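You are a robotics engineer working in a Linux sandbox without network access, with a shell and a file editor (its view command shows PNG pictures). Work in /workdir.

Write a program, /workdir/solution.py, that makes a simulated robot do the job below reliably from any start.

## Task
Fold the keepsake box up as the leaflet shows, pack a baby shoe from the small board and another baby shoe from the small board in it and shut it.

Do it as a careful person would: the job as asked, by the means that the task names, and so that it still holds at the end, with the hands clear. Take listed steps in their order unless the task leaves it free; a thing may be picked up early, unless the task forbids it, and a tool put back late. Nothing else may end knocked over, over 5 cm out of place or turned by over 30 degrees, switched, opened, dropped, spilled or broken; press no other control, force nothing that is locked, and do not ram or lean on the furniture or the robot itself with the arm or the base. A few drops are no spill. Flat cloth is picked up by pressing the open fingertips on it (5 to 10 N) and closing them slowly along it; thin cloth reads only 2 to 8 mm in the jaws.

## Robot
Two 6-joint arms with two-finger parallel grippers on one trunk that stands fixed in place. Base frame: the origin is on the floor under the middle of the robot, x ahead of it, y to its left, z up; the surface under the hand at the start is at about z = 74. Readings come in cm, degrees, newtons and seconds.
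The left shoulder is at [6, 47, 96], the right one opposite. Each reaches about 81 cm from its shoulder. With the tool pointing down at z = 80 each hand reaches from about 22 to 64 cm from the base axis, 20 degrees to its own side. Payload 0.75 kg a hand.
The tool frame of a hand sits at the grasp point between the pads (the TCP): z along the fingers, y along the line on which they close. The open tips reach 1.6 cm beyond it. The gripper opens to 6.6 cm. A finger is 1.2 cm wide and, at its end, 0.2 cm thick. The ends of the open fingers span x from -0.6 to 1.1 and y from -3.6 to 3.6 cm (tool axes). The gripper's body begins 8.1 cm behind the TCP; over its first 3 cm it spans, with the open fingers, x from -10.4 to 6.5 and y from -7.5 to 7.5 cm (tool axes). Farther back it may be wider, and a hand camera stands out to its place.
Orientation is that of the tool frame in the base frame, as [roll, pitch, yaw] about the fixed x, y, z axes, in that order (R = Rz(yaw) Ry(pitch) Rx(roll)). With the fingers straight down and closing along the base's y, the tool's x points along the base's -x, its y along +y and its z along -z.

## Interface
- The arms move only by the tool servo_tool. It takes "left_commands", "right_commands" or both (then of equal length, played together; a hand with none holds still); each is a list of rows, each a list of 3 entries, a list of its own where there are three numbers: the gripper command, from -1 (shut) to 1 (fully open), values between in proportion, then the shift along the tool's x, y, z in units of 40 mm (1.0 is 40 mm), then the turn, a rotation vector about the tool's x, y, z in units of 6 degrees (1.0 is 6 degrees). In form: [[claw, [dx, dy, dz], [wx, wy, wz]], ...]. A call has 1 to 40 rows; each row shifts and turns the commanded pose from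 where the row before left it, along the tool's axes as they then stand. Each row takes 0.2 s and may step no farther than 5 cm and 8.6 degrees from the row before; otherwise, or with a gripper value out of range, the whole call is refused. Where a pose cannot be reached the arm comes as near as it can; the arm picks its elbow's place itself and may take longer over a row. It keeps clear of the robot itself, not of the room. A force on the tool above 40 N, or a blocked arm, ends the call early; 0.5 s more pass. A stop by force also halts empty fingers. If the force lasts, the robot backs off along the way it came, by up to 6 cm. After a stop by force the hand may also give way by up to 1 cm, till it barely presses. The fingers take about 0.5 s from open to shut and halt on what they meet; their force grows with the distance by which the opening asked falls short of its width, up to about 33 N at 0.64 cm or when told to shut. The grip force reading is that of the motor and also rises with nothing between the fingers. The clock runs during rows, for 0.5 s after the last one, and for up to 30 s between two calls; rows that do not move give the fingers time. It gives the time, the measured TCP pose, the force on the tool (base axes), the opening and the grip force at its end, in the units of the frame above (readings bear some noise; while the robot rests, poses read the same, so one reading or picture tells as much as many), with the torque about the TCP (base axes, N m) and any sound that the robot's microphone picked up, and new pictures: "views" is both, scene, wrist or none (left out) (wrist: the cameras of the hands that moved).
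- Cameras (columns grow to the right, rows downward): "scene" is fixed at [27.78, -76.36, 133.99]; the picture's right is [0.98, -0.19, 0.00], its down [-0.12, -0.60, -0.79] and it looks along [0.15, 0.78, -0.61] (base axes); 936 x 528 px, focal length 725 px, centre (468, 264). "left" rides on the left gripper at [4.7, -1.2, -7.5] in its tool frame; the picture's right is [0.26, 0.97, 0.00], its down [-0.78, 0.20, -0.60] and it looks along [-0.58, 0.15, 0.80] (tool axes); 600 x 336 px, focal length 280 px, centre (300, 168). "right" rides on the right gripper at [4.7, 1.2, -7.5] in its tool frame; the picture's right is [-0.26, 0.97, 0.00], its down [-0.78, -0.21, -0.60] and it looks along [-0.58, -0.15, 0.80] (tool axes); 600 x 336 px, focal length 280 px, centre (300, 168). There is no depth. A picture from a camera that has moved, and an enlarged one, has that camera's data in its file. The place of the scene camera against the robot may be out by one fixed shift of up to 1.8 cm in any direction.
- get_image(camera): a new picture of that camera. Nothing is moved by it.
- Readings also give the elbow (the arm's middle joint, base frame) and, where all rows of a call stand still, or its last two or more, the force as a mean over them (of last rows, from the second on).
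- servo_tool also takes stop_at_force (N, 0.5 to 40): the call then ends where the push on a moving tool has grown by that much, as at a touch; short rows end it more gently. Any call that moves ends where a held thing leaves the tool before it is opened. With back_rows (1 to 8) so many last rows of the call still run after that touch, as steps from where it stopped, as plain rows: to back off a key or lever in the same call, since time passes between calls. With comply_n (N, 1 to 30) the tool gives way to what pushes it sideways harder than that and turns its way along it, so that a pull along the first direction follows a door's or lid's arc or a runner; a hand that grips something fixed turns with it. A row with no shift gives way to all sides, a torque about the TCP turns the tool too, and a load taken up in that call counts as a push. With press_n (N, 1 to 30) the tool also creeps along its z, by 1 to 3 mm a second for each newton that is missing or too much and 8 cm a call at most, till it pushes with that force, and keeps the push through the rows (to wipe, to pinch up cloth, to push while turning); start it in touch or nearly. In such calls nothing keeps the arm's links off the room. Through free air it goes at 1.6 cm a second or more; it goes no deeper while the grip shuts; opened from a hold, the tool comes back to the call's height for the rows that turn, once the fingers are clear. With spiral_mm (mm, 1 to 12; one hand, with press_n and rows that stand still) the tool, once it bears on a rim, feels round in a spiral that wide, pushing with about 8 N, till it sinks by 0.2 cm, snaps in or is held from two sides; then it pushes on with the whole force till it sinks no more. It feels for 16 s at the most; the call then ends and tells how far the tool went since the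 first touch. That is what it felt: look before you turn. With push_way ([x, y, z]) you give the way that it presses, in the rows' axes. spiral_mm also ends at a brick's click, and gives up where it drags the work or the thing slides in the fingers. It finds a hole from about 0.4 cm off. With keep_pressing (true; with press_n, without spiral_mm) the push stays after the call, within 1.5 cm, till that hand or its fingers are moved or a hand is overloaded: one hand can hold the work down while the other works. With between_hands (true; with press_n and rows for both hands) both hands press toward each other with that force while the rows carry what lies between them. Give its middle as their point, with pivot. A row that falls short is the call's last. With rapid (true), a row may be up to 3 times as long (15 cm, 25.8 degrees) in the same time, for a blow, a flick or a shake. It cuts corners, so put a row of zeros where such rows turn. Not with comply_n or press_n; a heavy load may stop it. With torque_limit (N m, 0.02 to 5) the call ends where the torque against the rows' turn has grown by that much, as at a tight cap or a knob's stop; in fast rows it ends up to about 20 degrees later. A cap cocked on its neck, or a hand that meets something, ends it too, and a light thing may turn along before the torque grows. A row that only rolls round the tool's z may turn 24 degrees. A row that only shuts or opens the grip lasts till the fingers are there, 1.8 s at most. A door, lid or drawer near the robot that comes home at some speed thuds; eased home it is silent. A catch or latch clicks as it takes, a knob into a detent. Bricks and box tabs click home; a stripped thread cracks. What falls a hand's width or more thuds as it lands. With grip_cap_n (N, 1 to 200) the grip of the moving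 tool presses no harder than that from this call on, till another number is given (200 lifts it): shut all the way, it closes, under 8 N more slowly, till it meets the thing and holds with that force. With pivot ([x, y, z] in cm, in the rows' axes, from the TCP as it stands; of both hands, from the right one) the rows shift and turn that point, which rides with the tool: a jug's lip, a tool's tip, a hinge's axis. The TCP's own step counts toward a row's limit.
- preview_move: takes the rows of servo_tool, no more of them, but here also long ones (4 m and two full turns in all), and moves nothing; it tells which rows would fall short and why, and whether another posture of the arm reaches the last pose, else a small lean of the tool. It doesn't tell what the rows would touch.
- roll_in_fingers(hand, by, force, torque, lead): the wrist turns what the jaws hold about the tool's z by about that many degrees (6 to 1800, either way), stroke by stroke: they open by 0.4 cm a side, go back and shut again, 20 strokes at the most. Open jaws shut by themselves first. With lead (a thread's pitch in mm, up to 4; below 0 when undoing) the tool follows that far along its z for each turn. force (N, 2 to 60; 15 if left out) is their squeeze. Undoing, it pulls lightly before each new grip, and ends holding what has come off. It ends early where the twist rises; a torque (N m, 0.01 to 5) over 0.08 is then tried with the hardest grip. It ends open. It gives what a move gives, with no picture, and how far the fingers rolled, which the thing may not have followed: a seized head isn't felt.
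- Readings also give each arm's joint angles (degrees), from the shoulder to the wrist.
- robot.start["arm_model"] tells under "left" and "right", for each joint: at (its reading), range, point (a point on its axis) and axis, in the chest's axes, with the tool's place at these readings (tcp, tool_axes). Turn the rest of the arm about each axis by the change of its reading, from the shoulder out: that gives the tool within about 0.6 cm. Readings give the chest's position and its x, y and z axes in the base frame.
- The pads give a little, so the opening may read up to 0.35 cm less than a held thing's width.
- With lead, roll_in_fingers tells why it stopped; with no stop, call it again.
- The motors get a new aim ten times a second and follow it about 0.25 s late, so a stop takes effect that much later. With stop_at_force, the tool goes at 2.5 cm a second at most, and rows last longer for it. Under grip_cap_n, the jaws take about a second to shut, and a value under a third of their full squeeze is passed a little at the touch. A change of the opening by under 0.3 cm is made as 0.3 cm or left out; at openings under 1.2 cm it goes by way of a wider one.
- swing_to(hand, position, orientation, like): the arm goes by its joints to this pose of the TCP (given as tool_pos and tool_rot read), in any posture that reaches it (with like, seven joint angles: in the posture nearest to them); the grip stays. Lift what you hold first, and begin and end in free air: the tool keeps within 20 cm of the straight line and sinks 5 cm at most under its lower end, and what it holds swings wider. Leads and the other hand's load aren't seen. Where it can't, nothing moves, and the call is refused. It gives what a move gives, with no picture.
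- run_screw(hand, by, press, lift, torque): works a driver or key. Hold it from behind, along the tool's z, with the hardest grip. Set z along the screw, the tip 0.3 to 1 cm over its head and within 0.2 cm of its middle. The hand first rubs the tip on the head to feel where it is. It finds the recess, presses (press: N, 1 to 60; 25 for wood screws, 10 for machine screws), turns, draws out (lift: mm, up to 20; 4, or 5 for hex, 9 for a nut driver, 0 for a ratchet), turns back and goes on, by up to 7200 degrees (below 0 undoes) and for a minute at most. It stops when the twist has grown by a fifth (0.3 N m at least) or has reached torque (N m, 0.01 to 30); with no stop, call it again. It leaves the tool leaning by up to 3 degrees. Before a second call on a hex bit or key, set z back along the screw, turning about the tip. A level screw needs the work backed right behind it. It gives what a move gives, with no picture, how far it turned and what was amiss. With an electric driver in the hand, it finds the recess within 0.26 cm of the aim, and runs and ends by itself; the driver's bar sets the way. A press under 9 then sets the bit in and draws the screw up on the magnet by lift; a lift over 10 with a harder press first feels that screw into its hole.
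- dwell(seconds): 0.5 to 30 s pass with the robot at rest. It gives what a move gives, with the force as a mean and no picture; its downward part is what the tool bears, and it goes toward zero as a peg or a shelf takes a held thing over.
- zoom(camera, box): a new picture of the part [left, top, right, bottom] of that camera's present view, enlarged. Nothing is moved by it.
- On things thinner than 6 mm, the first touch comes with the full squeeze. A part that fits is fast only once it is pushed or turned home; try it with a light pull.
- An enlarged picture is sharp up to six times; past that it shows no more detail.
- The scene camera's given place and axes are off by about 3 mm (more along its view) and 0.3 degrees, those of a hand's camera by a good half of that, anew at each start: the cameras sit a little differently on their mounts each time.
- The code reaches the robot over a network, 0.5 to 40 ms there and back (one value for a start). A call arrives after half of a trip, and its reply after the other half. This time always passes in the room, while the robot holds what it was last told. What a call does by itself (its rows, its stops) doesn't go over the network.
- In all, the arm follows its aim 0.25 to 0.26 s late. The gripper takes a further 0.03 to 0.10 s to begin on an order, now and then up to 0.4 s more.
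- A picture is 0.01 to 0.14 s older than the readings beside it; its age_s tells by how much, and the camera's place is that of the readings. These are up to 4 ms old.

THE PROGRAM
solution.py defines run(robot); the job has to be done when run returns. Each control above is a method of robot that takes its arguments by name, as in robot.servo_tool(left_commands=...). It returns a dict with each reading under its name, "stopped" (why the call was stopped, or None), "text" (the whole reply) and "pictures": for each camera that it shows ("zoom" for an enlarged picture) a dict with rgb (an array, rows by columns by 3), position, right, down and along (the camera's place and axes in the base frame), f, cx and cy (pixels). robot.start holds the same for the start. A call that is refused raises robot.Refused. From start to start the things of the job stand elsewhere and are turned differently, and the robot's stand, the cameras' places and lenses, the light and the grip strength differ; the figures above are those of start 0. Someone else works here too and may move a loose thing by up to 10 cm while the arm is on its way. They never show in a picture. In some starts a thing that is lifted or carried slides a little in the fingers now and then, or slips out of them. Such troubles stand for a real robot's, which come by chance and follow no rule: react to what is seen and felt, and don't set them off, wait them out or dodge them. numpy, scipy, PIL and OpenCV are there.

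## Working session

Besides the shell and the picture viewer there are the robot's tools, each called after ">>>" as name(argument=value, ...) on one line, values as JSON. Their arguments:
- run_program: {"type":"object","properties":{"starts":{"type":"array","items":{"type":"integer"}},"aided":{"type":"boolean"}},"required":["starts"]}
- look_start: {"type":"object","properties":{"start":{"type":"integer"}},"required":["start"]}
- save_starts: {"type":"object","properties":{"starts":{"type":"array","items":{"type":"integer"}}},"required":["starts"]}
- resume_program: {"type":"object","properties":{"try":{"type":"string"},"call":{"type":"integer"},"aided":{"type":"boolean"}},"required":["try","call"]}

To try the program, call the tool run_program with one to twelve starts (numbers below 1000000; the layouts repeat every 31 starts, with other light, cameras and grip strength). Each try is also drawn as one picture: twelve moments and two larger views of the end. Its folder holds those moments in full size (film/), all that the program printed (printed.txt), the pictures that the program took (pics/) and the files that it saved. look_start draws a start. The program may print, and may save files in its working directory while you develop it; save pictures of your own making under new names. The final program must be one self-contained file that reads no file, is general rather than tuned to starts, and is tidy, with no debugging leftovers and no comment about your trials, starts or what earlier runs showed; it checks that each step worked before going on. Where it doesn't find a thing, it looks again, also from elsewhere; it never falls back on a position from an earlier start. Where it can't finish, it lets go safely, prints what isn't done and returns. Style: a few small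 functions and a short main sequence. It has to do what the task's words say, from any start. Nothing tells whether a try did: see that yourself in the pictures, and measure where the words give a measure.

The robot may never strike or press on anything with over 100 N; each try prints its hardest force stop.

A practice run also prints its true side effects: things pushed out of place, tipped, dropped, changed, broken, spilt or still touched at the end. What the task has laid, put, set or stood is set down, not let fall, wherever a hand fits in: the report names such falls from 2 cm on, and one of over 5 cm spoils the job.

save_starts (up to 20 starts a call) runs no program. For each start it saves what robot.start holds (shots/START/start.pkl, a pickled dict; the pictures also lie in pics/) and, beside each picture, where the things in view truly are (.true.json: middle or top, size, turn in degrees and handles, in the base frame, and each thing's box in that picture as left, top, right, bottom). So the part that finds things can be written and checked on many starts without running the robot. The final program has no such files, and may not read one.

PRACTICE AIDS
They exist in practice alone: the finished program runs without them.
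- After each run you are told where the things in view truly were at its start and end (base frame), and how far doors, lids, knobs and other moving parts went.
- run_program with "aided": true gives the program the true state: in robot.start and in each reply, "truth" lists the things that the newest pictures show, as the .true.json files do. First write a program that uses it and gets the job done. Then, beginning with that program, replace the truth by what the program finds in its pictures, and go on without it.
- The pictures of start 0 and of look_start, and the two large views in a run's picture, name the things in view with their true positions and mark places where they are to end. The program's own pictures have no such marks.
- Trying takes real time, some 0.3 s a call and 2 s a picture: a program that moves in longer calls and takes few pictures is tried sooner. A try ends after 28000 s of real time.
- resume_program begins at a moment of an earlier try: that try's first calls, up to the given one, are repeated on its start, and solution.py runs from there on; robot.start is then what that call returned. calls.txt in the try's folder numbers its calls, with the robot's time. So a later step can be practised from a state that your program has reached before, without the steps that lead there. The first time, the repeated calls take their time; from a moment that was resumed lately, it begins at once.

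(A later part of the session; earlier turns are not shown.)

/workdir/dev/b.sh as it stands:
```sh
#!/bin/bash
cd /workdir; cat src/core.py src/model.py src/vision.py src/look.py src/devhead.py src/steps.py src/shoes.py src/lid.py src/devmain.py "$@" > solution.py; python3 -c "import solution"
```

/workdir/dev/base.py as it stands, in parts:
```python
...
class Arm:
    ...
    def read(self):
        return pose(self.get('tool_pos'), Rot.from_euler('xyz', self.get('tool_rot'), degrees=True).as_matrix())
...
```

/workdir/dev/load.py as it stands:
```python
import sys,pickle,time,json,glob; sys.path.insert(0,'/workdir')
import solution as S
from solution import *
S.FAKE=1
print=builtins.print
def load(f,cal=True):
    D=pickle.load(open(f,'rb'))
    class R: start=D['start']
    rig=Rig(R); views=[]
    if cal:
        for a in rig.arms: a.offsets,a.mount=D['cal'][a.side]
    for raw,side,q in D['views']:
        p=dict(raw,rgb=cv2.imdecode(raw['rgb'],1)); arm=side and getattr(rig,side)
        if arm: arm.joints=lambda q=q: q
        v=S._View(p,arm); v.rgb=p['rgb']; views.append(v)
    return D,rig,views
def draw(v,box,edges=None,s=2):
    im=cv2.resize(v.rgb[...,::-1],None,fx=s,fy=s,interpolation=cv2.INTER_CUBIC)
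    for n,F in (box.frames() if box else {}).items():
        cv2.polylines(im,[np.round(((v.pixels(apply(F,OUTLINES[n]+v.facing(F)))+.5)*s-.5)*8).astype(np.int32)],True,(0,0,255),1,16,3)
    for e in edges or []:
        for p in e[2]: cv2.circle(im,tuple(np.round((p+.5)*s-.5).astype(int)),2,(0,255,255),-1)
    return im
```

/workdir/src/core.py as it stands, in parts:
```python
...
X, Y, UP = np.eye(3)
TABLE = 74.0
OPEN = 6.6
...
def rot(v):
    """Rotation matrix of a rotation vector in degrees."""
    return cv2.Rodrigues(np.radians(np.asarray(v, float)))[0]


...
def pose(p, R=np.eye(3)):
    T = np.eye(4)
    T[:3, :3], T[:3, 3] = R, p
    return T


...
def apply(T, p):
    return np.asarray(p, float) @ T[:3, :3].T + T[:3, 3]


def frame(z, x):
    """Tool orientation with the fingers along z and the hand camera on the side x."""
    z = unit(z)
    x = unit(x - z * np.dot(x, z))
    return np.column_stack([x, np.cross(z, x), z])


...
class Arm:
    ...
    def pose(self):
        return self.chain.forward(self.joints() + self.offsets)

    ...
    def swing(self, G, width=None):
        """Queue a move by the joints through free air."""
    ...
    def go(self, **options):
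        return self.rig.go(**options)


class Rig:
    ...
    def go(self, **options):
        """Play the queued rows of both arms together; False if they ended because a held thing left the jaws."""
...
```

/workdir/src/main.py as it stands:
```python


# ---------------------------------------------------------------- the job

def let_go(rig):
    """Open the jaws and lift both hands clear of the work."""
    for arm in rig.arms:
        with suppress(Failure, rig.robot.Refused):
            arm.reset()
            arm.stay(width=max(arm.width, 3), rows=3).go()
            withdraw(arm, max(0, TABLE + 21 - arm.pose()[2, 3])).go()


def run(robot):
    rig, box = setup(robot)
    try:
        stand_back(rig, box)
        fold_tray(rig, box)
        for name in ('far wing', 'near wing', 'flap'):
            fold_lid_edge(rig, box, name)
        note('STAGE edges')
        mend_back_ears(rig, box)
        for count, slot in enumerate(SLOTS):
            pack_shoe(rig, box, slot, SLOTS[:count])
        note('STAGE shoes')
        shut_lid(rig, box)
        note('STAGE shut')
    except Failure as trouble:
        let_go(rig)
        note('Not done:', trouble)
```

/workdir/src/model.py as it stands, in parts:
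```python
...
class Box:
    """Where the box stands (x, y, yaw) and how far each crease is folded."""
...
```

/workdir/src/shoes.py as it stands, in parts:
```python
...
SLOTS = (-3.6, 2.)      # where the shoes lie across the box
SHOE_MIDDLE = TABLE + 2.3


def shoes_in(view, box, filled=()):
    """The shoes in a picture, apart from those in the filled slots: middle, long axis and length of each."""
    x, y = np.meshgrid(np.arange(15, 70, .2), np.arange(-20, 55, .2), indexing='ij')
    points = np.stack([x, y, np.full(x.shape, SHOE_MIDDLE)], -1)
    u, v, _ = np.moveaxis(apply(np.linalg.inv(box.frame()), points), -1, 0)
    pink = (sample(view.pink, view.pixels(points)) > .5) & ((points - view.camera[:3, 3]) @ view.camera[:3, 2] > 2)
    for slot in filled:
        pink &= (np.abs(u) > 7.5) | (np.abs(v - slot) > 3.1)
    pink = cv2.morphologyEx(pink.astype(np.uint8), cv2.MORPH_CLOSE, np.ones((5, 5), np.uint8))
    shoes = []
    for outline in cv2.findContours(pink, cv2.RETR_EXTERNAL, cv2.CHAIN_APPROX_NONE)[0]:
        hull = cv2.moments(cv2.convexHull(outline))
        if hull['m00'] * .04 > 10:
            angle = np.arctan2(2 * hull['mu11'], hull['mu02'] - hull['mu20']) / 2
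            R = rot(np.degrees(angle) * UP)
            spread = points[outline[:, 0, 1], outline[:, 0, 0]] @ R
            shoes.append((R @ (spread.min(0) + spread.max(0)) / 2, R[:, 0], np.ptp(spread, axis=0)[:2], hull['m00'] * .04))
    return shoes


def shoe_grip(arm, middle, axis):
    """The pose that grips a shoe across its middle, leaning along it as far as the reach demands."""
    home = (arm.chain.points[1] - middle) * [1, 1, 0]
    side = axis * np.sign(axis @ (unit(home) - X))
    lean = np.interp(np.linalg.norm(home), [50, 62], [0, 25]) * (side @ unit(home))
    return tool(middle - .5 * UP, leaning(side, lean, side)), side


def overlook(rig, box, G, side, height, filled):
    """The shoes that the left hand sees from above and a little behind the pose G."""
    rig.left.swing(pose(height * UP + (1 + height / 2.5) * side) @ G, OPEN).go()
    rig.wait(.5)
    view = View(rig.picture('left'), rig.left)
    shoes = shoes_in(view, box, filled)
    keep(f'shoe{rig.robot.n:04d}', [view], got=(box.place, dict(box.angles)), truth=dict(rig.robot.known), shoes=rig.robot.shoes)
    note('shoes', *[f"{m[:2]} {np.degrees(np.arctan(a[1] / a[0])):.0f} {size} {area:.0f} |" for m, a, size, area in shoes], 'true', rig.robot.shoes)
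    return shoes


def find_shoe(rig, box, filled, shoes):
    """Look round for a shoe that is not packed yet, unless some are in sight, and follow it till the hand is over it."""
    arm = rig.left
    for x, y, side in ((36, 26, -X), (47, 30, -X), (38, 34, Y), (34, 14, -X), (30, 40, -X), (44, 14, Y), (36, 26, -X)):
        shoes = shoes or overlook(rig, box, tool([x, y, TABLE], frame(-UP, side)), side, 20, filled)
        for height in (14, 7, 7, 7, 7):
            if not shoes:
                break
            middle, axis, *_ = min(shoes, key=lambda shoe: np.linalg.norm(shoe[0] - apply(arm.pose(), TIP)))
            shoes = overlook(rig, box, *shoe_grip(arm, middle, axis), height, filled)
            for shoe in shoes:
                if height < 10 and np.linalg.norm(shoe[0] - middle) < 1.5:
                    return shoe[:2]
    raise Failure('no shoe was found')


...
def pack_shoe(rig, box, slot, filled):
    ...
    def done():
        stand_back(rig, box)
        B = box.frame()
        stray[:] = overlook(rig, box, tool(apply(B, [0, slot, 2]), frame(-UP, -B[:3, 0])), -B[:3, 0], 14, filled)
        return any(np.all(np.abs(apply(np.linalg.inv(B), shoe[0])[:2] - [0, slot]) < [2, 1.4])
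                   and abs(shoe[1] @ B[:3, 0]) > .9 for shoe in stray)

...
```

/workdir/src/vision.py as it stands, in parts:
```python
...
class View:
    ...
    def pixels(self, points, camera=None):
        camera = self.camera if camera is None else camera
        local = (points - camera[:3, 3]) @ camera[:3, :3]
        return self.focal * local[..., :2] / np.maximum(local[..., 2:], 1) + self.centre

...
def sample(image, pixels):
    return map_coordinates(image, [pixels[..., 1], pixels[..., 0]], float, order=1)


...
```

```bash
cd /workdir; python3 - <<'EOF'
s=open('/workdir/src/shoes.py').read()
a=s.index('def shoes_in'); b=s.index('def shoe_grip')
s=s[:a]+'''def nearest_shoe(view, outline):
    """Middle and long axis of the shoe at the camera's end of an outline, into which a second shoe may merge."""
    for _ in range(3):
        hull = cv2.moments(cv2.convexHull(outline[:, :2].astype(np.float32)))
        R = rot(np.degrees(np.arctan2(2 * hull['mu11'], hull['mu20'] - hull['mu02']) / 2) * UP)
        if R[:, 0] @ (outline.mean(0) - view.camera[:3, 3]) < 0:
            R = R @ rot(180 * UP)
        outline = outline[outline @ R[:, 0] < np.min(outline @ R[:, 0]) + SHOE_LENGTH]
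    low, high = np.min(outline @ R, 0), np.max(outline @ R, 0)
    middle = R @ (low + high) / 2
    beyond = middle - ((high - low)[0] / 2 + .5) * R[:, 0]
    whole = sample(np.ones(view.pink.shape), view.pixels(beyond[None]))[0]
    return middle if whole else (middle + beyond) / 2, R[:, 0]


def shoes_in(view, box, filled):
    """Middle and long axis of each shoe in a picture, apart from those in the filled slots."""
    x, y = np.meshgrid(np.arange(15, 70, .2), np.arange(-20, 55, .2), indexing='ij')
    points = np.stack([x, y, np.full(x.shape, SHOE_MIDDLE)], -1)
    u, v, _ = np.moveaxis(apply(np.linalg.inv(box.frame()), points), -1, 0)
    pink = (sample(view.pink, view.pixels(points)) > .5) & ((points - view.camera[:3, 3]) @ view.camera[:3, 2] > 2)
    for slot in filled:
        pink &= (np.abs(u) > 7.5) | (np.abs(v - slot) > 3.1)
    pink = cv2.morphologyEx(pink.astype(np.uint8), cv2.MORPH_CLOSE, np.ones((5, 5), np.uint8))
    outlines = cv2.findContours(pink, cv2.RETR_EXTERNAL, cv2.CHAIN_APPROX_NONE)[0]
    return [nearest_shoe(view, points[outline[:, 0, 1], outline[:, 0, 0]])
            for outline in outlines if cv2.contourArea(cv2.convexHull(outline)) * .2 ** 2 > 10]


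'''+s[b:]
s=s.replace("SHOE_MIDDLE = TABLE + 2.3\n","SHOE_MIDDLE = TABLE + 2.3\nSHOE_LENGTH = 11.1\n")
s=s.replace("(1 + height / 2.5) * side","(3 + height / 3.5) * side")
s=s.replace("""*[f"{m[:2]} {np.degrees(np.arctan(a[1] / a[0])):.0f} {size} {area:.0f} |" for m, a, size, area in shoes]""","""*[f"{m[:2]} {np.degrees(np.arctan(a[1] / a[0])):.0f} |" for m, a in shoes]""")
s=s.replace("middle, axis, *_ = min(","middle, axis = min(").replace("return shoe[:2]","return shoe")
open('/workdir/src/shoes.py','w').write(s)
EOF
dev/b.sh src/main.py; cat > tmp/s3.py <<'EOF'
import sys; sys.path.insert(0,'/workdir/dev')
from load import *
for f in sorted(glob.glob(sys.argv[1])):
    D,rig,views=load(f); v=views[0]; box=Box(D['got'][0])
    shift=np.r_[(D['got'][0]-np.array(D['truth']['place']))[:2],0]; C=v.camera[:3,3]; o=''
    for m,ax in shoes_in(v,box,()):
        sh=min(D['shoes'],key=lambda s:np.linalg.norm(s[:3]+shift-m)); t=np.array(sh[:3])+shift; a=rot(sh[3]*UP)@X; a=a*np.sign(a@ax); n=np.cross(UP,a)
        o+=f' | cam {(C-t)@a:.0f},{(C-t)@n:.0f} err {(m-t)@a:.1f} {(m-t)@n:.1f} {np.degrees(np.arcsin(ax@n)):.0f}'
    print(f[9:-4],f'h{C[2]-74:.0f}',o)
EOF
python3 tmp/s3.py 'runs/*/shoe*.pkl'
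```

```text
start13/shoe0636 h29  | cam -23,6 err -0.7 0.4 -3 | cam -9,4 err -3.2 0.3 -1
start13/shoe0639 h25  | cam -26,1 err -0.9 0.2 -3 | cam -12,-1 err -0.4 0.0 -3
start13/shoe0642 h18  | cam -23,1 err -1.1 0.2 -3 | cam -9,-1 err -0.4 0.1 -3
start13/shoe0662 h24  | cam -29,-18 err 0.3 -1.3 19 | cam -11,-1 err -0.4 0.1 -2
start13/shoe0665 h29  | cam -23,5 err -0.7 0.4 -3 | cam -7,23 err -0.8 0.9 -7
start13/shoe0668 h25  | cam -12,-0 err -0.5 0.3 -3
start13/shoe0671 h18  | cam -9,-1 err -0.5 0.2 -3
start13/shoe0691 h25  | cam -12,5 err -0.4 0.4 -0 | cam -12,-0 err -0.6 0.1 -3
start1/shoe0588 h29  | cam -35,-9 err -4.5 -0.2 3 | cam -22,-7 err -0.5 -0.4 -4
start1/shoe0591 h25  | cam -21,-3 err -2.1 -0.3 -13 | cam -7,-1 err -2.9 -0.2 -1
start1/shoe0594 h18  | cam -8,-1 err 0.0 -0.2 -1
start1/shoe0597 h17  | cam -14,-2 err -0.4 -0.2 -1
start1/shoe0600 h16  | cam -10,-2 err -1.9 -0.2 -0
start1/shoe0620 h25  | cam -17,-31 err 3.2 -1.0 37 | cam -10,-1 err -0.9 0.1 5
start1/shoe0623 h29  | cam -22,-7 err -0.8 -0.6 -7
start1/shoe0626 h25  | cam -10,-2 err -0.1 -0.2 1
start1/shoe0629 h18  | cam -8,-2 err 0.0 -0.2 -0
start1/shoe0649 h25  | cam -10,-1 err -0.7 -0.3 -9 | cam -9,4 err -3.6 0.2 1
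start2/shoe0614 h29  | cam -19,13 err -0.5 -0.1 -9 | cam -4,14 err 0.1 -0.0 -9
start2/shoe0617 h25  | cam -11,0 err -0.1 -0.2 -3
start2/shoe0620 h18  | cam -8,-1 err -0.1 -0.3 -1
start2/shoe0623 h18  | cam -14,-2 err -0.3 -0.5 -1 | cam -0,-1 err 2.0 -0.4 2
start2/shoe0626 h18  | cam -19,-2 err -0.5 -0.4 -0 | cam -5,-2 err -1.6 -0.3 -1
start2/shoe0629 h18  | cam -7,-1 err -2.9 -0.2 -1
start2/shoe0632 h25  | cam -17,-2 err -0.4 -0.4 -1 | cam -3,-1 err 0.5 -0.3 -1
start2/shoe0635 h19  | cam -20,-2 err -0.7 -0.4 -0 | cam -6,-1 err -2.4 -0.3 -1
start2/shoe0638 h18  | cam -7,-1 err 0.1 -0.3 -1
start2/shoe0641 h18  | cam -13,-2 err -0.3 -0.5 -1 | cam 0,-2 err 2.2 -0.3 -1
start2/shoe0644 h18  | cam -19,-2 err -0.7 -0.4 -0 | cam -5,-1 err -1.3 -0.3 -1
start2/shoe0647 h25  | cam -24,-3 err -0.8 -0.4 -1 | cam -10,-2 err -0.1 -0.2 -1
start2/shoe0650 h19  | cam -8,-1 err 0.0 -0.3 -1
start2/shoe0653 h18  | cam -14,-2 err -0.3 -0.4 -1 | cam 0,-1 err 2.3 -0.3 -3
start2/shoe0656 h18  | cam -19,-2 err -0.8 -0.4 -0 | cam -5,-1 err -1.5 -0.3 -1
start2/shoe0659 h18  | cam -7,-2 err -3.0 -0.2 -1
start2/shoe0662 h26  | cam -16,-2 err -0.4 -0.4 -1 | cam -3,-2 err 0.5 -0.3 -1
start2/shoe0665 h18  | cam -6,-1 err -2.2 -0.2 -1
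start2/shoe0685 h25  | cam -42,4 err -1.1 -0.7 5 | cam -10,-2 err -0.3 -0.1 -1
start2/shoe0688 h29  | cam -19,13 err -0.6 -0.0 -8 | cam -6,23 err -0.3 0.5 -27
start2/shoe0691 h25  | cam -11,0 err -0.1 -0.4 -3
start2/shoe0694 h18  | cam -8,-1 err 0.0 -0.5 -1
start2/shoe0714 h25  | cam -11,4 err -0.2 -0.1 -6 | cam -11,-2 err -0.0 -0.2 0
start3/shoe0563 h29  | cam -28,-10 err -0.8 -0.4 -5 | cam -14,-8 err -0.3 -0.3 -5
start3/shoe0566 h25  | cam -25,-4 err -0.7 -0.3 -6 | cam -11,-2 err -0.3 -0.1 0
start3/shoe0569 h18  | cam -8,-1 err 0.0 -0.1 -0
start3/shoe0572 h18  | cam -13,-2 err -0.4 -0.0 -0 | cam 0,-1 err 2.2 -0.1 -1
start3/shoe0575 h18  | cam -19,-2 err -0.6 -0.3 -7 | cam -5,-1 err -1.2 -0.1 0
start3/shoe0578 h18  | cam -21,-2 err -0.7 -0.3 -6 | cam -7,-1 err -3.0 -0.1 -0
start3/shoe0598 h24  | cam -24,-34 err 1.9 -1.4 25 | cam -11,-2 err -0.2 -0.5 -9
start3/shoe0601 h29  | cam -28,-10 err -0.6 -0.5 -6
start3/shoe0604 h24  | cam -11,-1 err -0.0 -0.2 -2
start3/shoe0607 h18  | cam -8,-1 err 0.1 -0.1 -1
start3/shoe0627 h24  | cam -11,4 err -0.0 0.4 1 | cam -10,-2 err 0.0 -0.0 0
```

```bash
cd /workdir; python3 - <<'EOF'
s=open('/workdir/src/shoes.py').read()
s=s.replace("def overlook(rig, box, G, side, height, filled):","def overlook(rig, box, G, height, filled):")
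s=s.replace("rig.left.swing(pose(height * UP + (3 + height / 3.5) * side) @ G, OPEN).go()","rig.left.swing(G @ pose([3 + height / 3, 0, -height]), OPEN).go()")
s=s.replace("frame(-UP, side)), side, 20, filled)","frame(-UP, side)), 20, filled)")
s=s.replace("overlook(rig, box, *shoe_grip(arm, middle, axis), height, filled)","overlook(rig, box, shoe_grip(arm, middle, axis)[0], height, filled)")
s=s.replace("frame(-UP, -B[:3, 0])), -B[:3, 0], 14, filled)","frame(-UP, -B[:3, 0])), 14, filled)")
open('/workdir/src/shoes.py','w').write(s)
EOF
dev/b.sh src/main.py; time python3 dev/smoke.py 9 2>&1 | tail -25 | cut -c1-200
```

```text
calls 469 time 1106.3999999999962
#146 STAGE sides
#240 STAGE ears
#353 STAGE front
#550 STAGE edges
#612 STAGE shoes
#676 STAGE shut
real	0m57.736s
user	0m56.491s
sys	0m0.197s
```

>>> run_program(starts=[0,4,5,6,7,8,10,11,12,14,15,16], aided=true)

```text
start 0: the program ran to its end; ended at 1298 s after 740 calls; force stops 0; side effects: none; picture: runs/074_start0/film.png
truly, at the start (base frame, cm): keepsake box middle [41.0, -1.6, 74.1], turned -171.0 degrees; baby shoe middle [44.2, 27.9, 76.2], turned -68.0 degrees; keepsake box inside top [41.0, -1.8, 74.3], turned -171.0 degrees; baby shoe middle [30.9, 23.5, 76.2], turned -73.0 degrees; keepsake box right side middle [30.2, -3.4, 74.1], turned to -0.0 degrees (shut 90.0, open 0.0); keepsake box right back ear middle [32.0, -14.0, 74.1], turned to 0.0 degrees (shut 90.0, open 0.0); keepsake box back wall middle [42.8, -12.4, 74.1], turned to -0.0 degrees (shut 90.0, open 0.0); keepsake box right front ear middle [28.5, 7.2, 74.1], turned to -0.0 degrees (shut 90.0, open 0.0); keepsake box right lid wing middle [34.9, -24.6, 74.1], turned to 0.0 degrees (shut 90.0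, open 0.0); keepsake box lid middle [44.5, -22.6, 74.1], turned to 0.0 degrees (shut 90.0, open 0.0); keepsake box front wall middle [39.2, 9.2, 74.1], turned to -0.0 degrees (shut 90.0, open 0.0); keepsake box left side middle [51.8, 0.2, 74.1], turned to -0.0 degrees (shut 90.0, open 0.0); keepsake box left back ear middle [53.5, -10.4, 74.1], turned to 0.0 degrees (shut 90.0, open 0.0); keepsake box wall top middle [38.7, 12.2, 74.1], turned to -0.0 degrees (shut 90.0, open 0.0); small board middle [37.5, 25.8, 74.2], turned -71.0 degrees; keepsake box inner wall middle [38.2, 15.2, 74.1], turned to -0.0 degrees (shut 90.0, open 0.0)
truly, at the end (base frame, cm): keepsake box middle [35.1, -4.7, 74.1], turned -180.0 degrees; keepsake box wall top middle [35.1, 3.2, 79.7], turned to 80.9 degrees (shut 90.0, open 0.0); small board middle [37.5, 25.7, 74.2], turned -71.0 degrees; keepsake box front wall middle [35.1, 3.5, 76.9], turned to 89.6 degrees (shut 90.0, open 0.0); keepsake box inner wall middle [35.1, 2.8, 77.0], turned to 98.3 degrees (shut 90.0, open 0.0); keepsake box lid middle [35.1, -5.4, 79.4], turned to 94.0 degrees (shut 90.0, open 0.0); keepsake box right side middle [26.9, -4.7, 76.9], turned to 89.6 degrees (shut 90.0, open 0.0); keepsake box right lid wing middle [27.5, -5.1, 77.3], turned to 91.7 degrees (shut 90.0, open 0.0); keepsake box back wall middle [35.1, -12.9, 76.9], turned to 87.8 degrees (shut 90.0, open 0.0); keepsake box left side middle [43.3, -4.6, 76.9], turned to 90.3 degrees (shut 90.0, open 0.0)
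truly, parts that move: keepsake box right side turns from 90 (shut) to 0 (open) degrees: -0 at the start, -0 to 151.6 on the way, 89.6 at the end; keepsake box right back ear turns from 90 (shut) to 0 (open) degrees: 0 at the start, -48.5 to 154.2 on the way, 89.5 at the end; keepsake box back wall turns from 90 (shut) to 0 (open) degrees: -0 at the start, -0.4 to 90.5 on the way, 87.8 at the end; keepsake box right front ear turns from 90 (shut) to 0 (open) degrees: -0 at the start, -48.5 to 153.6 on the way, 89.6 at the end; keepsake box right lid wing turns from 90 (shut) to 0 (open) degrees: 0 at the start, 0 to 159.9 on the way, 91.7 at the end; keepsake box lid turns from 90 (shut) to 0 (open) degrees: 0 at the start, -0.2 to 94 on the way, 94 at the end; keepsake box front wall turns from 90 (shut) to 0 (open) degrees: -0 at the start, -2.6 to 90.5 on the way, 89.6 at the end; keepsake box left side turns from 90 (shut) to 0 (open) degrees: -0 at the start, -0 to 156.3 on the way, 90.3 at the end

start 4: the program ran to its end; ended at 1136 s after 683 calls; force stops 0; side effects: none; picture: runs/074_start4/film.png
truly, at the start (base frame, cm): keepsake box middle [44.6, -1.7, 74.1], turned 179.0 degrees; baby shoe middle [49.6, 30.5, 76.2], turned 64.0 degrees; keepsake box inside top [44.6, -1.9, 74.3], turned 179.0 degrees; baby shoe middle [36.8, 36.2, 76.2], turned 69.0 degrees; keepsake box right side middle [33.6, -1.5, 74.1], turned to -0.0 degrees (shut 90.0, open 0.0); keepsake box right back ear middle [33.5, -12.3, 74.1], turned to 0.0 degrees (shut 90.0, open 0.0); keepsake box back wall middle [44.4, -12.6, 74.1], turned to -0.0 degrees (shut 90.0, open 0.0); keepsake box right front ear middle [33.8, 9.2, 74.1], turned to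 -0.0 degrees (shut 90.0, open 0.0); keepsake box right lid wing middle [34.4, -23.2, 74.1], turned to 0.0 degrees (shut 90.0, open 0.0); keepsake box front wall middle [44.7, 9.2, 74.1], turned to -0.0 degrees (shut 90.0, open 0.0); keepsake box lid middle [44.3, -23.0, 74.1], turned to 0.0 degrees (shut 90.0, open 0.0); small board middle [43.2, 33.3, 74.2], turned 66.0 degrees; keepsake box wall top middle [44.8, 12.3, 74.1], turned to -0.0 degrees (shut 90.0, open 0.0); keepsake box left side middle [55.5, -1.8, 74.1], turned to -0.0 degrees (shut 90.0, open 0.0); keepsake box left back ear middle [55.3, -12.6, 74.1], turned to 0.0 degrees (shut 90.0, open 0.0); keepsake box inner wall middle [44.8, 15.4, 74.1], turned to -0.0 degrees (shut 90.0, open 0.0)
truly, at the end (base frame, cm): keepsake box middle [32.5, 6.3, 74.2], turned -172.0 degrees; baby shoe middle [49.7, 30.7, 76.2], turned 71.0 degrees; keepsake box inside top [32.6, 6.2, 74.3], turned -172.0 degrees; baby shoe middle [36.8, 36.5, 76.2], turned 79.0 degrees; keepsake box right side middle [24.4, 5.2, 76.9], turned to 89.5 degrees (shut 90.0, open 0.0); keepsake box right back ear middle [28.5, -2.1, 76.9], turned to 89.9 degrees (shut 90.0, open 0.0); keepsake box wall top middle [31.4, 14.1, 79.7], turned to 80.3 degrees (shut 90.0, open 0.0); keepsake box inner wall middle [31.5, 13.7, 77.0], turned to 98.9 degrees (shut 90.0, open 0.0); keepsake box lid flap middle [36.9, -23.6, 76.0], turned to 54.2 degrees (shut 90.0, open 0.0); keepsake box left back ear middle [38.8, -0.6, 76.8], turned to 90.1 degrees (shut 90.0, open 0.0); keepsake box front wall middle [31.4, 14.4, 76.9], turned to 89.6 degrees (shut 90.0, open 0.0); keepsake box right lid wing middle [28.1, -16.2, 76.3], turned to 92.4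 degrees (shut 90.0, open 0.0); keepsake box back wall middle [34.1, -4.5, 74.2], turned to -0.1 degrees (shut 90.0, open 0.0); keepsake box left side middle [40.5, 7.5, 76.9], turned to 91.1 degrees (shut 90.0, open 0.0); keepsake box lid middle [35.6, -14.8, 74.1], turned to 0.1 degrees (shut 90.0, open 0.0); keepsake box left lid wing middle [42.9, -14.0, 76.2], turned to 99.5 degrees (shut 90.0, open 0.0)
truly, parts that move: keepsake box right side turns from 90 (shut) to 0 (open) degrees: -0 at the start, -0 to 150.7 on the way, 89.5 at the end; keepsake box right back ear turns from 90 (shut) to 0 (open) degrees: 0 at the start, -45.2 to 153.5 on the way, 89.9 at the end; keepsake box back wall turns from 90 (shut) to 0 (open) degrees: -0 at the start, -0.4 to 0.6 on the way, -0.1 at the end; keepsake box right front ear turns from 90 (shut) to 0 (open) degrees: -0 at the start, -45.2 to 154.4 on the way, 89.6 at the end; keepsake box right lid wing turns from 90 (shut) to 0 (open) degrees: 0 at the start, 0 to 161.4 on the way, 92.4 at the end; keepsake box front wall turns from 90 (shut) to 0 (open) degrees: -0 at the start, -3.6 to 90.5 on the way, 89.6 at the end; keepsake box lid turns from 90 (shut) to 0 (open) degrees: 0 at the start, -0.2 to 0.4 on the way, 0.1 at the end; keepsake box wall top turns from 90 (shut) to 0 (open) degrees: -0 at the start, -0 to 98.4 on the way, 80.3 at the end

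start 5: the program ran to its end; ended at 1216 s after 696 calls; force stops 0; side effects: none; picture: runs/074_start5/film.png
truly, at the start (base frame, cm): keepsake box middle [42.5, -10.8, 74.1], turned 170.0 degrees; baby shoe middle [46.7, 26.2, 76.2], turned -108.0 degrees; keepsake box inside top [42.5, -11.0, 74.3], turned 170.0 degrees; baby shoe middle [33.6, 31.2, 76.2], turned -113.0 degrees; small board middle [40.2, 28.7, 74.2], turned -111.0 degrees; keepsake box inner wall middle [45.4, 6.0, 74.1], turned to -0.0 degrees (shut 90.0, open 0.0); keepsake box right front ear middle [33.6, 1.6, 74.1], turned to -0.0 degrees (shut 90.0, open 0.0); keepsake box right side middle [31.8, -9.0, 74.1], turned to -0.0 degrees (shut 90.0, open 0.0); keepsake box wall top middle [44.9, 3.0, 74.1], turned to -0.0 degrees (shut 90.0, open 0.0); keepsake box front wall middle [44.4, 0.0, 74.1], turned to -0.0 degrees (shut 90.0, open 0.0); keepsake box right back ear middle [30.0, -19.6, 74.1], turned to 0.0 degrees (shut 90.0, open 0.0); keepsake box back wall middle [40.7, -21.6, 74.1], turned to -0.0 degrees (shut 90.0, open 0.0); keepsake box left front ear middle [55.1, -2.1, 74.1], turned to -0.0 degrees (shut 90.0, open 0.0); keepsake box right lid wing middle [29.2, -30.5, 74.1], turned to 0.0 degrees (shut 90.0, open 0.0); keepsake box left side middle [53.3, -12.7, 74.1], turned to -0.0 degrees (shut 90.0, open 0.0); keepsake box lid middle [38.9, -31.8, 74.1], turned to 0.0 degrees (shut 90.0, open 0.0)
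truly, at the end (base frame, cm): keepsake box middle [34.6, -4.6, 74.1], turned 180.0 degrees; keepsake box wall top middle [34.6, 3.2, 79.7], turned to 81.6 degrees (shut 90.0, open 0.0); keepsake box front wall middle [34.6, 3.5, 76.9], turned to 89.6 degrees (shut 90.0, open 0.0); keepsake box inner wall middle [34.6, 2.8, 77.0], turned to 97.6 degrees (shut 90.0, open 0.0); keepsake box lid flap middle [34.6, 2.4, 76.8], turned to 85.7 degrees (shut 90.0, open 0.0); small board middle [40.1, 28.7, 74.2], turned -111.0 degrees; keepsake box lid middle [34.6, -5.3, 79.4], turned to 94.1 degrees (shut 90.0, open 0.0); keepsake box right side middle [26.5, -4.6, 76.9], turned to 89.9 degrees (shut 90.0, open 0.0); keepsake box right lid wing middle [27.0, -5.1, 77.3], turned to 91.9 degrees (shut 90.0, open 0.0); keepsake box back wall middle [34.6, -12.9, 76.9], turned to 87.8 degrees (shut 90.0, open 0.0); keepsake box left side middle [42.7, -4.6, 76.9], turned to 91.1 degrees (shut 90.0, open 0.0); keepsake box leaflet middle [71.2, 4.5, 87.3], turned -105.0 degrees
truly, parts that move: keepsake box inner wall turns from 90 (shut) to 0 (open) degrees: -0 at the start, -0 to 109.2 on the way, 97.6 at the end; keepsake box right front ear turns from 90 (shut) to 0 (open) degrees: -0 at the start, -52.4 to 154.3 on the way, 89.6 at the end; keepsake box right side turns from 90 (shut) to 0 (open) degrees: -0 at the start, -0 to 152.8 on the way, 89.9 at the end; keepsake box wall top turns from 90 (shut) to 0 (open) degrees: -0 at the start, -0.1 to 98.3 on the way, 81.6 at the end; keepsake box front wall turns from 90 (shut) to 0 (open) degrees: -0 at the start, -2.2 to 90.5 on the way, 89.6 at the end; keepsake box right back ear turns from 90 (shut) to 0 (open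) degrees: 0 at the start, -52.3 to 153.6 on the way, 89.5 at the end; keepsake box back wall turns from 90 (shut) to 0 (open) degrees: -0 at the start, -0.6 to 90.4 on the way, 87.8 at the end; keepsake box left front ear turns from 90 (shut) to 0 (open) degrees: -0 at the start, -68.6 to 150.5 on the way, 89.6 at the end

start 6: the program ran to its end; ended at 1247 s after 720 calls; force stops 0; side effects: none; picture: runs/074_start6/film.png
truly, at the start (base frame, cm): keepsake box middle [37.5, -5.5, 74.1], turned -164.0 degrees; baby shoe middle [36.3, 30.7, 76.2], turned -120.0 degrees; keepsake box inside top [37.5, -5.7, 74.3], turned -164.0 degrees; baby shoe middle [48.7, 24.1, 76.2], turned -115.0 degrees; small board middle [42.5, 27.4, 74.2], turned -118.0 degrees; keepsake box right side middle [27.0, -8.4, 74.1], turned to -0.0 degrees (shut 90.0, open 0.0); keepsake box right front ear middle [24.1, 2.0, 74.1], turned to -0.0 degrees (shut 90.0, open 0.0); keepsake box front wall middle [34.6, 5.0, 74.1], turned to -0.0 degrees (shut 90.0, open 0.0); keepsake box right back ear middle [29.9, -18.8, 74.1], turned to 0.0 degrees (shut 90.0, open 0.0); keepsake box wall top middle [33.7, 8.0, 74.1], turned to -0.0 degrees (shut 90.0, open 0.0); keepsake box back wall middle [40.4, -16.0, 74.1], turned to -0.0 degrees (shut 90.0, open 0.0); keepsake box inner wall middle [32.9, 11.0, 74.1], turned to -0.0 degrees (shut 90.0, open 0.0); keepsake box left front ear middle [45.1, 7.8, 74.1], turned to -0.0 degrees (shut 90.0, open 0.0); keepsake box left side middle [48.0, -2.6, 74.1], turned to -0.0 degrees (shut 90.0, open 0.0); keepsake box left back ear middle [50.9, -12.9, 74.1], turned to 0.0 degrees (shut 90.0, open 0.0); keepsake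 box right lid wing middle [33.8, -29.0, 74.1], turned to 0.0 degrees (shut 90.0, open 0.0)
truly, at the end (base frame, cm): keepsake box wall top middle [34.6, 3.6, 79.7], turned to 83.8 degrees (shut 90.0, open 0.0); keepsake box front wall middle [34.6, 4.0, 76.9], turned to 89.5 degrees (shut 90.0, open 0.0); keepsake box inner wall middle [34.6, 3.3, 77.0], turned to 95.4 degrees (shut 90.0, open 0.0); small board middle [42.5, 27.4, 74.2], turned -118.0 degrees; keepsake box lid middle [34.5, -4.9, 79.4], turned to 94.1 degrees (shut 90.0, open 0.0); keepsake box right side middle [26.4, -4.1, 76.9], turned to 89.9 degrees (shut 90.0, open 0.0); keepsake box right lid wing middle [26.9, -4.6, 77.2], turned to 92.1 degrees (shut 90.0, open 0.0); keepsake box back wall middle [34.4, -12.5, 76.9], turned to 87.8 degrees (shut 90.0, open 0.0); keepsake box left side middle [42.6, -4.3, 76.9], turned to 90.4 degrees (shut 90.0, open 0.0)
truly, parts that move: keepsake box right side turns from 90 (shut) to 0 (open) degrees: -0 at the start, -0 to 153.1 on the way, 89.9 at the end; keepsake box right front ear turns from 90 (shut) to 0 (open) degrees: -0 at the start, -53.8 to 154 on the way, 89.6 at the end; keepsake box front wall turns from 90 (shut) to 0 (open) degrees: -0 at the start, -3.1 to 90.5 on the way, 89.5 at the end; keepsake box right back ear turns from 90 (shut) to 0 (open) degrees: 0 at the start, -53.8 to 152.8 on the way, 89.5 at the end; keepsake box wall top turns from 90 (shut) to 0 (open) degrees: -0 at the start, -0 to 98.3 on the way, 83.8 at the end; keepsake box back wall turns from 90 (shut) to 0 (open) degrees: -0 at the start, -1.2 to 90.4 on the way, 87.8 at the end; keepsake box inner wall turns from 90 (shut) to 0 (open) degrees: -0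 at the start, -0.1 to 109.4 on the way, 95.4 at the end; keepsake box left front ear turns from 90 (shut) to 0 (open) degrees: -0 at the start, -60.6 to 149.4 on the way, 89.6 at the end

start 7: the program ran to its end; ended at 1299 s after 740 calls; force stops 0; side effects: none; picture: runs/074_start7/film.png
truly, at the start (base frame, cm): keepsake box middle [47.9, -0.9, 74.1], turned -175.0 degrees; baby shoe middle [54.5, 28.0, 76.2], turned 98.0 degrees; keepsake box inside top [47.9, -1.0, 74.3], turned -175.0 degrees; baby shoe middle [40.7, 25.6, 76.2], turned 103.0 degrees; red network plug middle [41.3, -64.6, 75.8], turned 0.0 degrees; black power plug middle [36.5, -69.3, 75.8], turned 0.0 degrees; small board middle [47.6, 26.8, 74.2], turned 100.0 degrees; keepsake box inner wall middle [46.4, 16.1, 74.1], turned to -0.0 degrees (shut 90.0, open 0.0); keepsake box right front ear middle [36.1, 8.9, 74.1], turned to -0.0 degrees (shut 90.0, open 0.0); keepsake box wall top middle [46.7, 13.1, 74.1], turned to -0.0 degrees (shut 90.0, open 0.0); network board middle [40.8, -91.0, 76.6], turned -90.0 degrees; keepsake box front wall middle [47.0, 10.0, 74.1], turned to -0.0 degrees (shut 90.0, open 0.0); keepsake box left front ear middle [57.8, 10.8, 74.1], turned to -0.0 degrees (shut 90.0, open 0.0); keepsake box lid flap middle [50.7, -32.0, 74.1], turned to 0.0 degrees (shut 90.0, open 0.0); keepsake box right side middle [37.1, -1.8, 74.1], turned to -0.0 degrees (shut 90.0, open 0.0)
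truly, at the end (base frame, cm): keepsake box wall top middle [34.7, 3.0, 79.7], turned to 82.1 degrees (shut 90.0, open 0.0); keepsake box front wall middle [34.7, 3.3, 76.9], turned to 89.6 degrees (shut 90.0, open 0.0); keepsake box inner wall middle [34.7, 2.6, 77.0], turned to 97.5 degrees (shut 90.0, open 0.0); keepsake box lid flap middle [34.8, 2.2, 76.8], turned to 85.3 degrees (shut 90.0, open 0.0); small board middle [47.5, 26.7, 74.2], turned 100.0 degrees; keepsake box lid middle [34.9, -5.6, 79.4], turned to 94.1 degrees (shut 90.0, open 0.0); keepsake box back wall middle [35.1, -13.1, 76.9], turned to 87.8 degrees (shut 90.0, open 0.0); keepsake box right side middle [26.8, -5.1, 76.9], turned to 89.8 degrees (shut 90.0, open 0.0); keepsake box right lid wing middle [27.3, -5.5, 77.2], turned to 91.6 degrees (shut 90.0, open 0.0); keepsake box left side middle [43.0, -4.7, 76.9], turned to 90.7 degrees (shut 90.0, open 0.0); red network plug middle [41.3, -64.6, 75.8], turned 0.0 degrees; black power plug middle [36.5, -69.3, 75.8], turned 0.0 degrees
truly, parts that move: keepsake box inner wall turns from 90 (shut) to 0 (open) degrees: -0 at the start, -0 to 109.1 on the way, 97.5 at the end; keepsake box right front ear turns from 90 (shut) to 0 (open) degrees: -0 at the start, -41.8 to 154 on the way, 89.6 at the end; keepsake box wall top turns from 90 (shut) to 0 (open) degrees: -0 at the start, -0 to 98.4 on the way, 82.1 at the end; keepsake box front wall turns from 90 (shut) to 0 (open) degrees: -0 at the start, -1.9 to 90.5 on the way, 89.6 at the end; keepsake box left front ear turns from 90 (shut) to 0 (open) degrees: -0 at the start, -55.3 to 152.6 on the way, 89.6 at the end; keepsake box lid flap turns from 90 (shut) to 0 (open) degrees: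 0 at the start, 0 to 107.6 on the way, 85.3 at the end; keepsake box right side turns from 90 (shut) to 0 (open) degrees: -0 at the start, -0 to 149.9 on the way, 89.8 at the end; keepsake box right lid wing turns from 90 (shut) to 0 (open) degrees: 0 at the start, 0 to 161.2 on the way, 91.6 at the end

start 8: the program ran to its end; ended at 1296 s after 741 calls; force stops 0; side effects: baby shoe b was dropped, not set down; baby shoe was let fall 6 cm into its place; picture: runs/074_start8/film.png
truly, at the start (base frame, cm): keepsake box middle [44.6, -3.7, 74.1], turned 173.0 degrees; baby shoe middle [31.4, 26.4, 76.2], turned -106.0 degrees; keepsake box inside top [44.5, -3.9, 74.3], turned 173.0 degrees; baby shoe middle [45.0, 23.0, 76.2], turned -101.0 degrees; small board middle [38.2, 24.7, 74.2], turned -104.0 degrees; keepsake box inner wall middle [46.5, 13.3, 74.1], turned to 0.0 degrees (shut 90.0, open 0.0); keepsake box right back ear middle [32.5, -13.1, 74.1], turned to 0.0 degrees (shut 90.0, open 0.0); keepsake box right side middle [33.7, -2.4, 74.1], turned to -0.0 degrees (shut 90.0, open 0.0); keepsake box wall top middle [46.2, 10.2, 74.1], turned to -0.0 degrees (shut 90.0, open 0.0); keepsake box back wall middle [43.3, -14.5, 74.1], turned to -0.0 degrees (shut 90.0, open 0.0); keepsake box right front ear middle [35.0, 8.3, 74.1], turned to -0.0 degrees (shut 90.0, open 0.0); keepsake box front wall middle [45.8, 7.2, 74.1], turned to -0.0 degrees (shut 90.0, open 0.0); keepsake box right lid wing middle [32.3, -24.1, 74.1], turned to 0.0 degrees (shut 90.0, open 0.0); keepsake box lid middle [42.1, -24.9, 74.1], turned to 0.0 degrees (shut 90.0, open 0.0); keepsake box left front ear middle [56.6, 5.8, 74.1], turned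 to -0.0 degrees (shut 90.0, open 0.0); keepsake box left back ear middle [54.2, -15.6, 74.1], turned to 0.0 degrees (shut 90.0, open 0.0)
truly, at the end (base frame, cm): keepsake box wall top middle [35.0, 2.8, 79.7], turned to 80.8 degrees (shut 90.0, open 0.0); small board middle [38.2, 24.6, 74.2], turned -104.0 degrees; keepsake box front wall middle [35.0, 3.2, 76.9], turned to 89.6 degrees (shut 90.0, open 0.0); keepsake box inner wall middle [35.0, 2.5, 77.0], turned to 98.3 degrees (shut 90.0, open 0.0); keepsake box lid flap middle [35.0, 2.0, 77.0], turned to 86.4 degrees (shut 90.0, open 0.0); keepsake box lid middle [34.9, -5.7, 79.5], turned to 93.4 degrees (shut 90.0, open 0.0); keepsake box right lid wing middle [27.3, -5.3, 77.4], turned to 92.2 degrees (shut 90.0, open 0.0); keepsake box right side middle [26.7, -4.9, 76.9], turned to 89.5 degrees (shut 90.0, open 0.0); keepsake box back wall middle [34.7, -13.3, 76.9], turned to 87.8 degrees (shut 90.0, open 0.0); keepsake box left side middle [43.0, -5.2, 76.9], turned to 90.7 degrees (shut 90.0, open 0.0); red network plug middle [41.3, -64.6, 75.8], turned 0.0 degrees; black power plug middle [36.5, -69.3, 75.8], turned 0.0 degrees
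truly, parts that move: keepsake box inner wall turns from 90 (shut) to 0 (open) degrees: 0 at the start, 0 to 109.6 on the way, 98.3 at the end; keepsake box right back ear turns from 90 (shut) to 0 (open) degrees: 0 at the start, -52 to 153.4 on the way, 89.5 at the end; keepsake box right side turns from 90 (shut) to 0 (open) degrees: -0 at the start, -0 to 153.1 on the way, 89.5 at the end; keepsake box wall top turns from 90 (shut) to 0 (open) degrees: -0 at the start, -0.1 to 98.5 on the way, 80.8 at the end; keepsake box back wall turns from 90 (shut) to 0 (open) degrees: -0 at the start, -0.8 to 90.4 on the way, 87.8 at the end; keepsake box right front ear turns from 90 (shut) to 0 (open) degrees: -0 at the start, -52 to 153.8 on the way, 89.6 at the end; keepsake box front wall turns from 90 (shut) to 0 (open) degrees: -0 at the start, -4.3 to 90.5 on the way, 89.6 at the end; keepsake box right lid wing turns from 90 (shut) to 0 (open) degrees: 0 at the start, 0 to 160.1 on the way, 92.2 at the end

start 10: the program ran to its end; ended at 1212 s after 701 calls; force stops 0; side effects: none; picture: runs/074_start10/film.png
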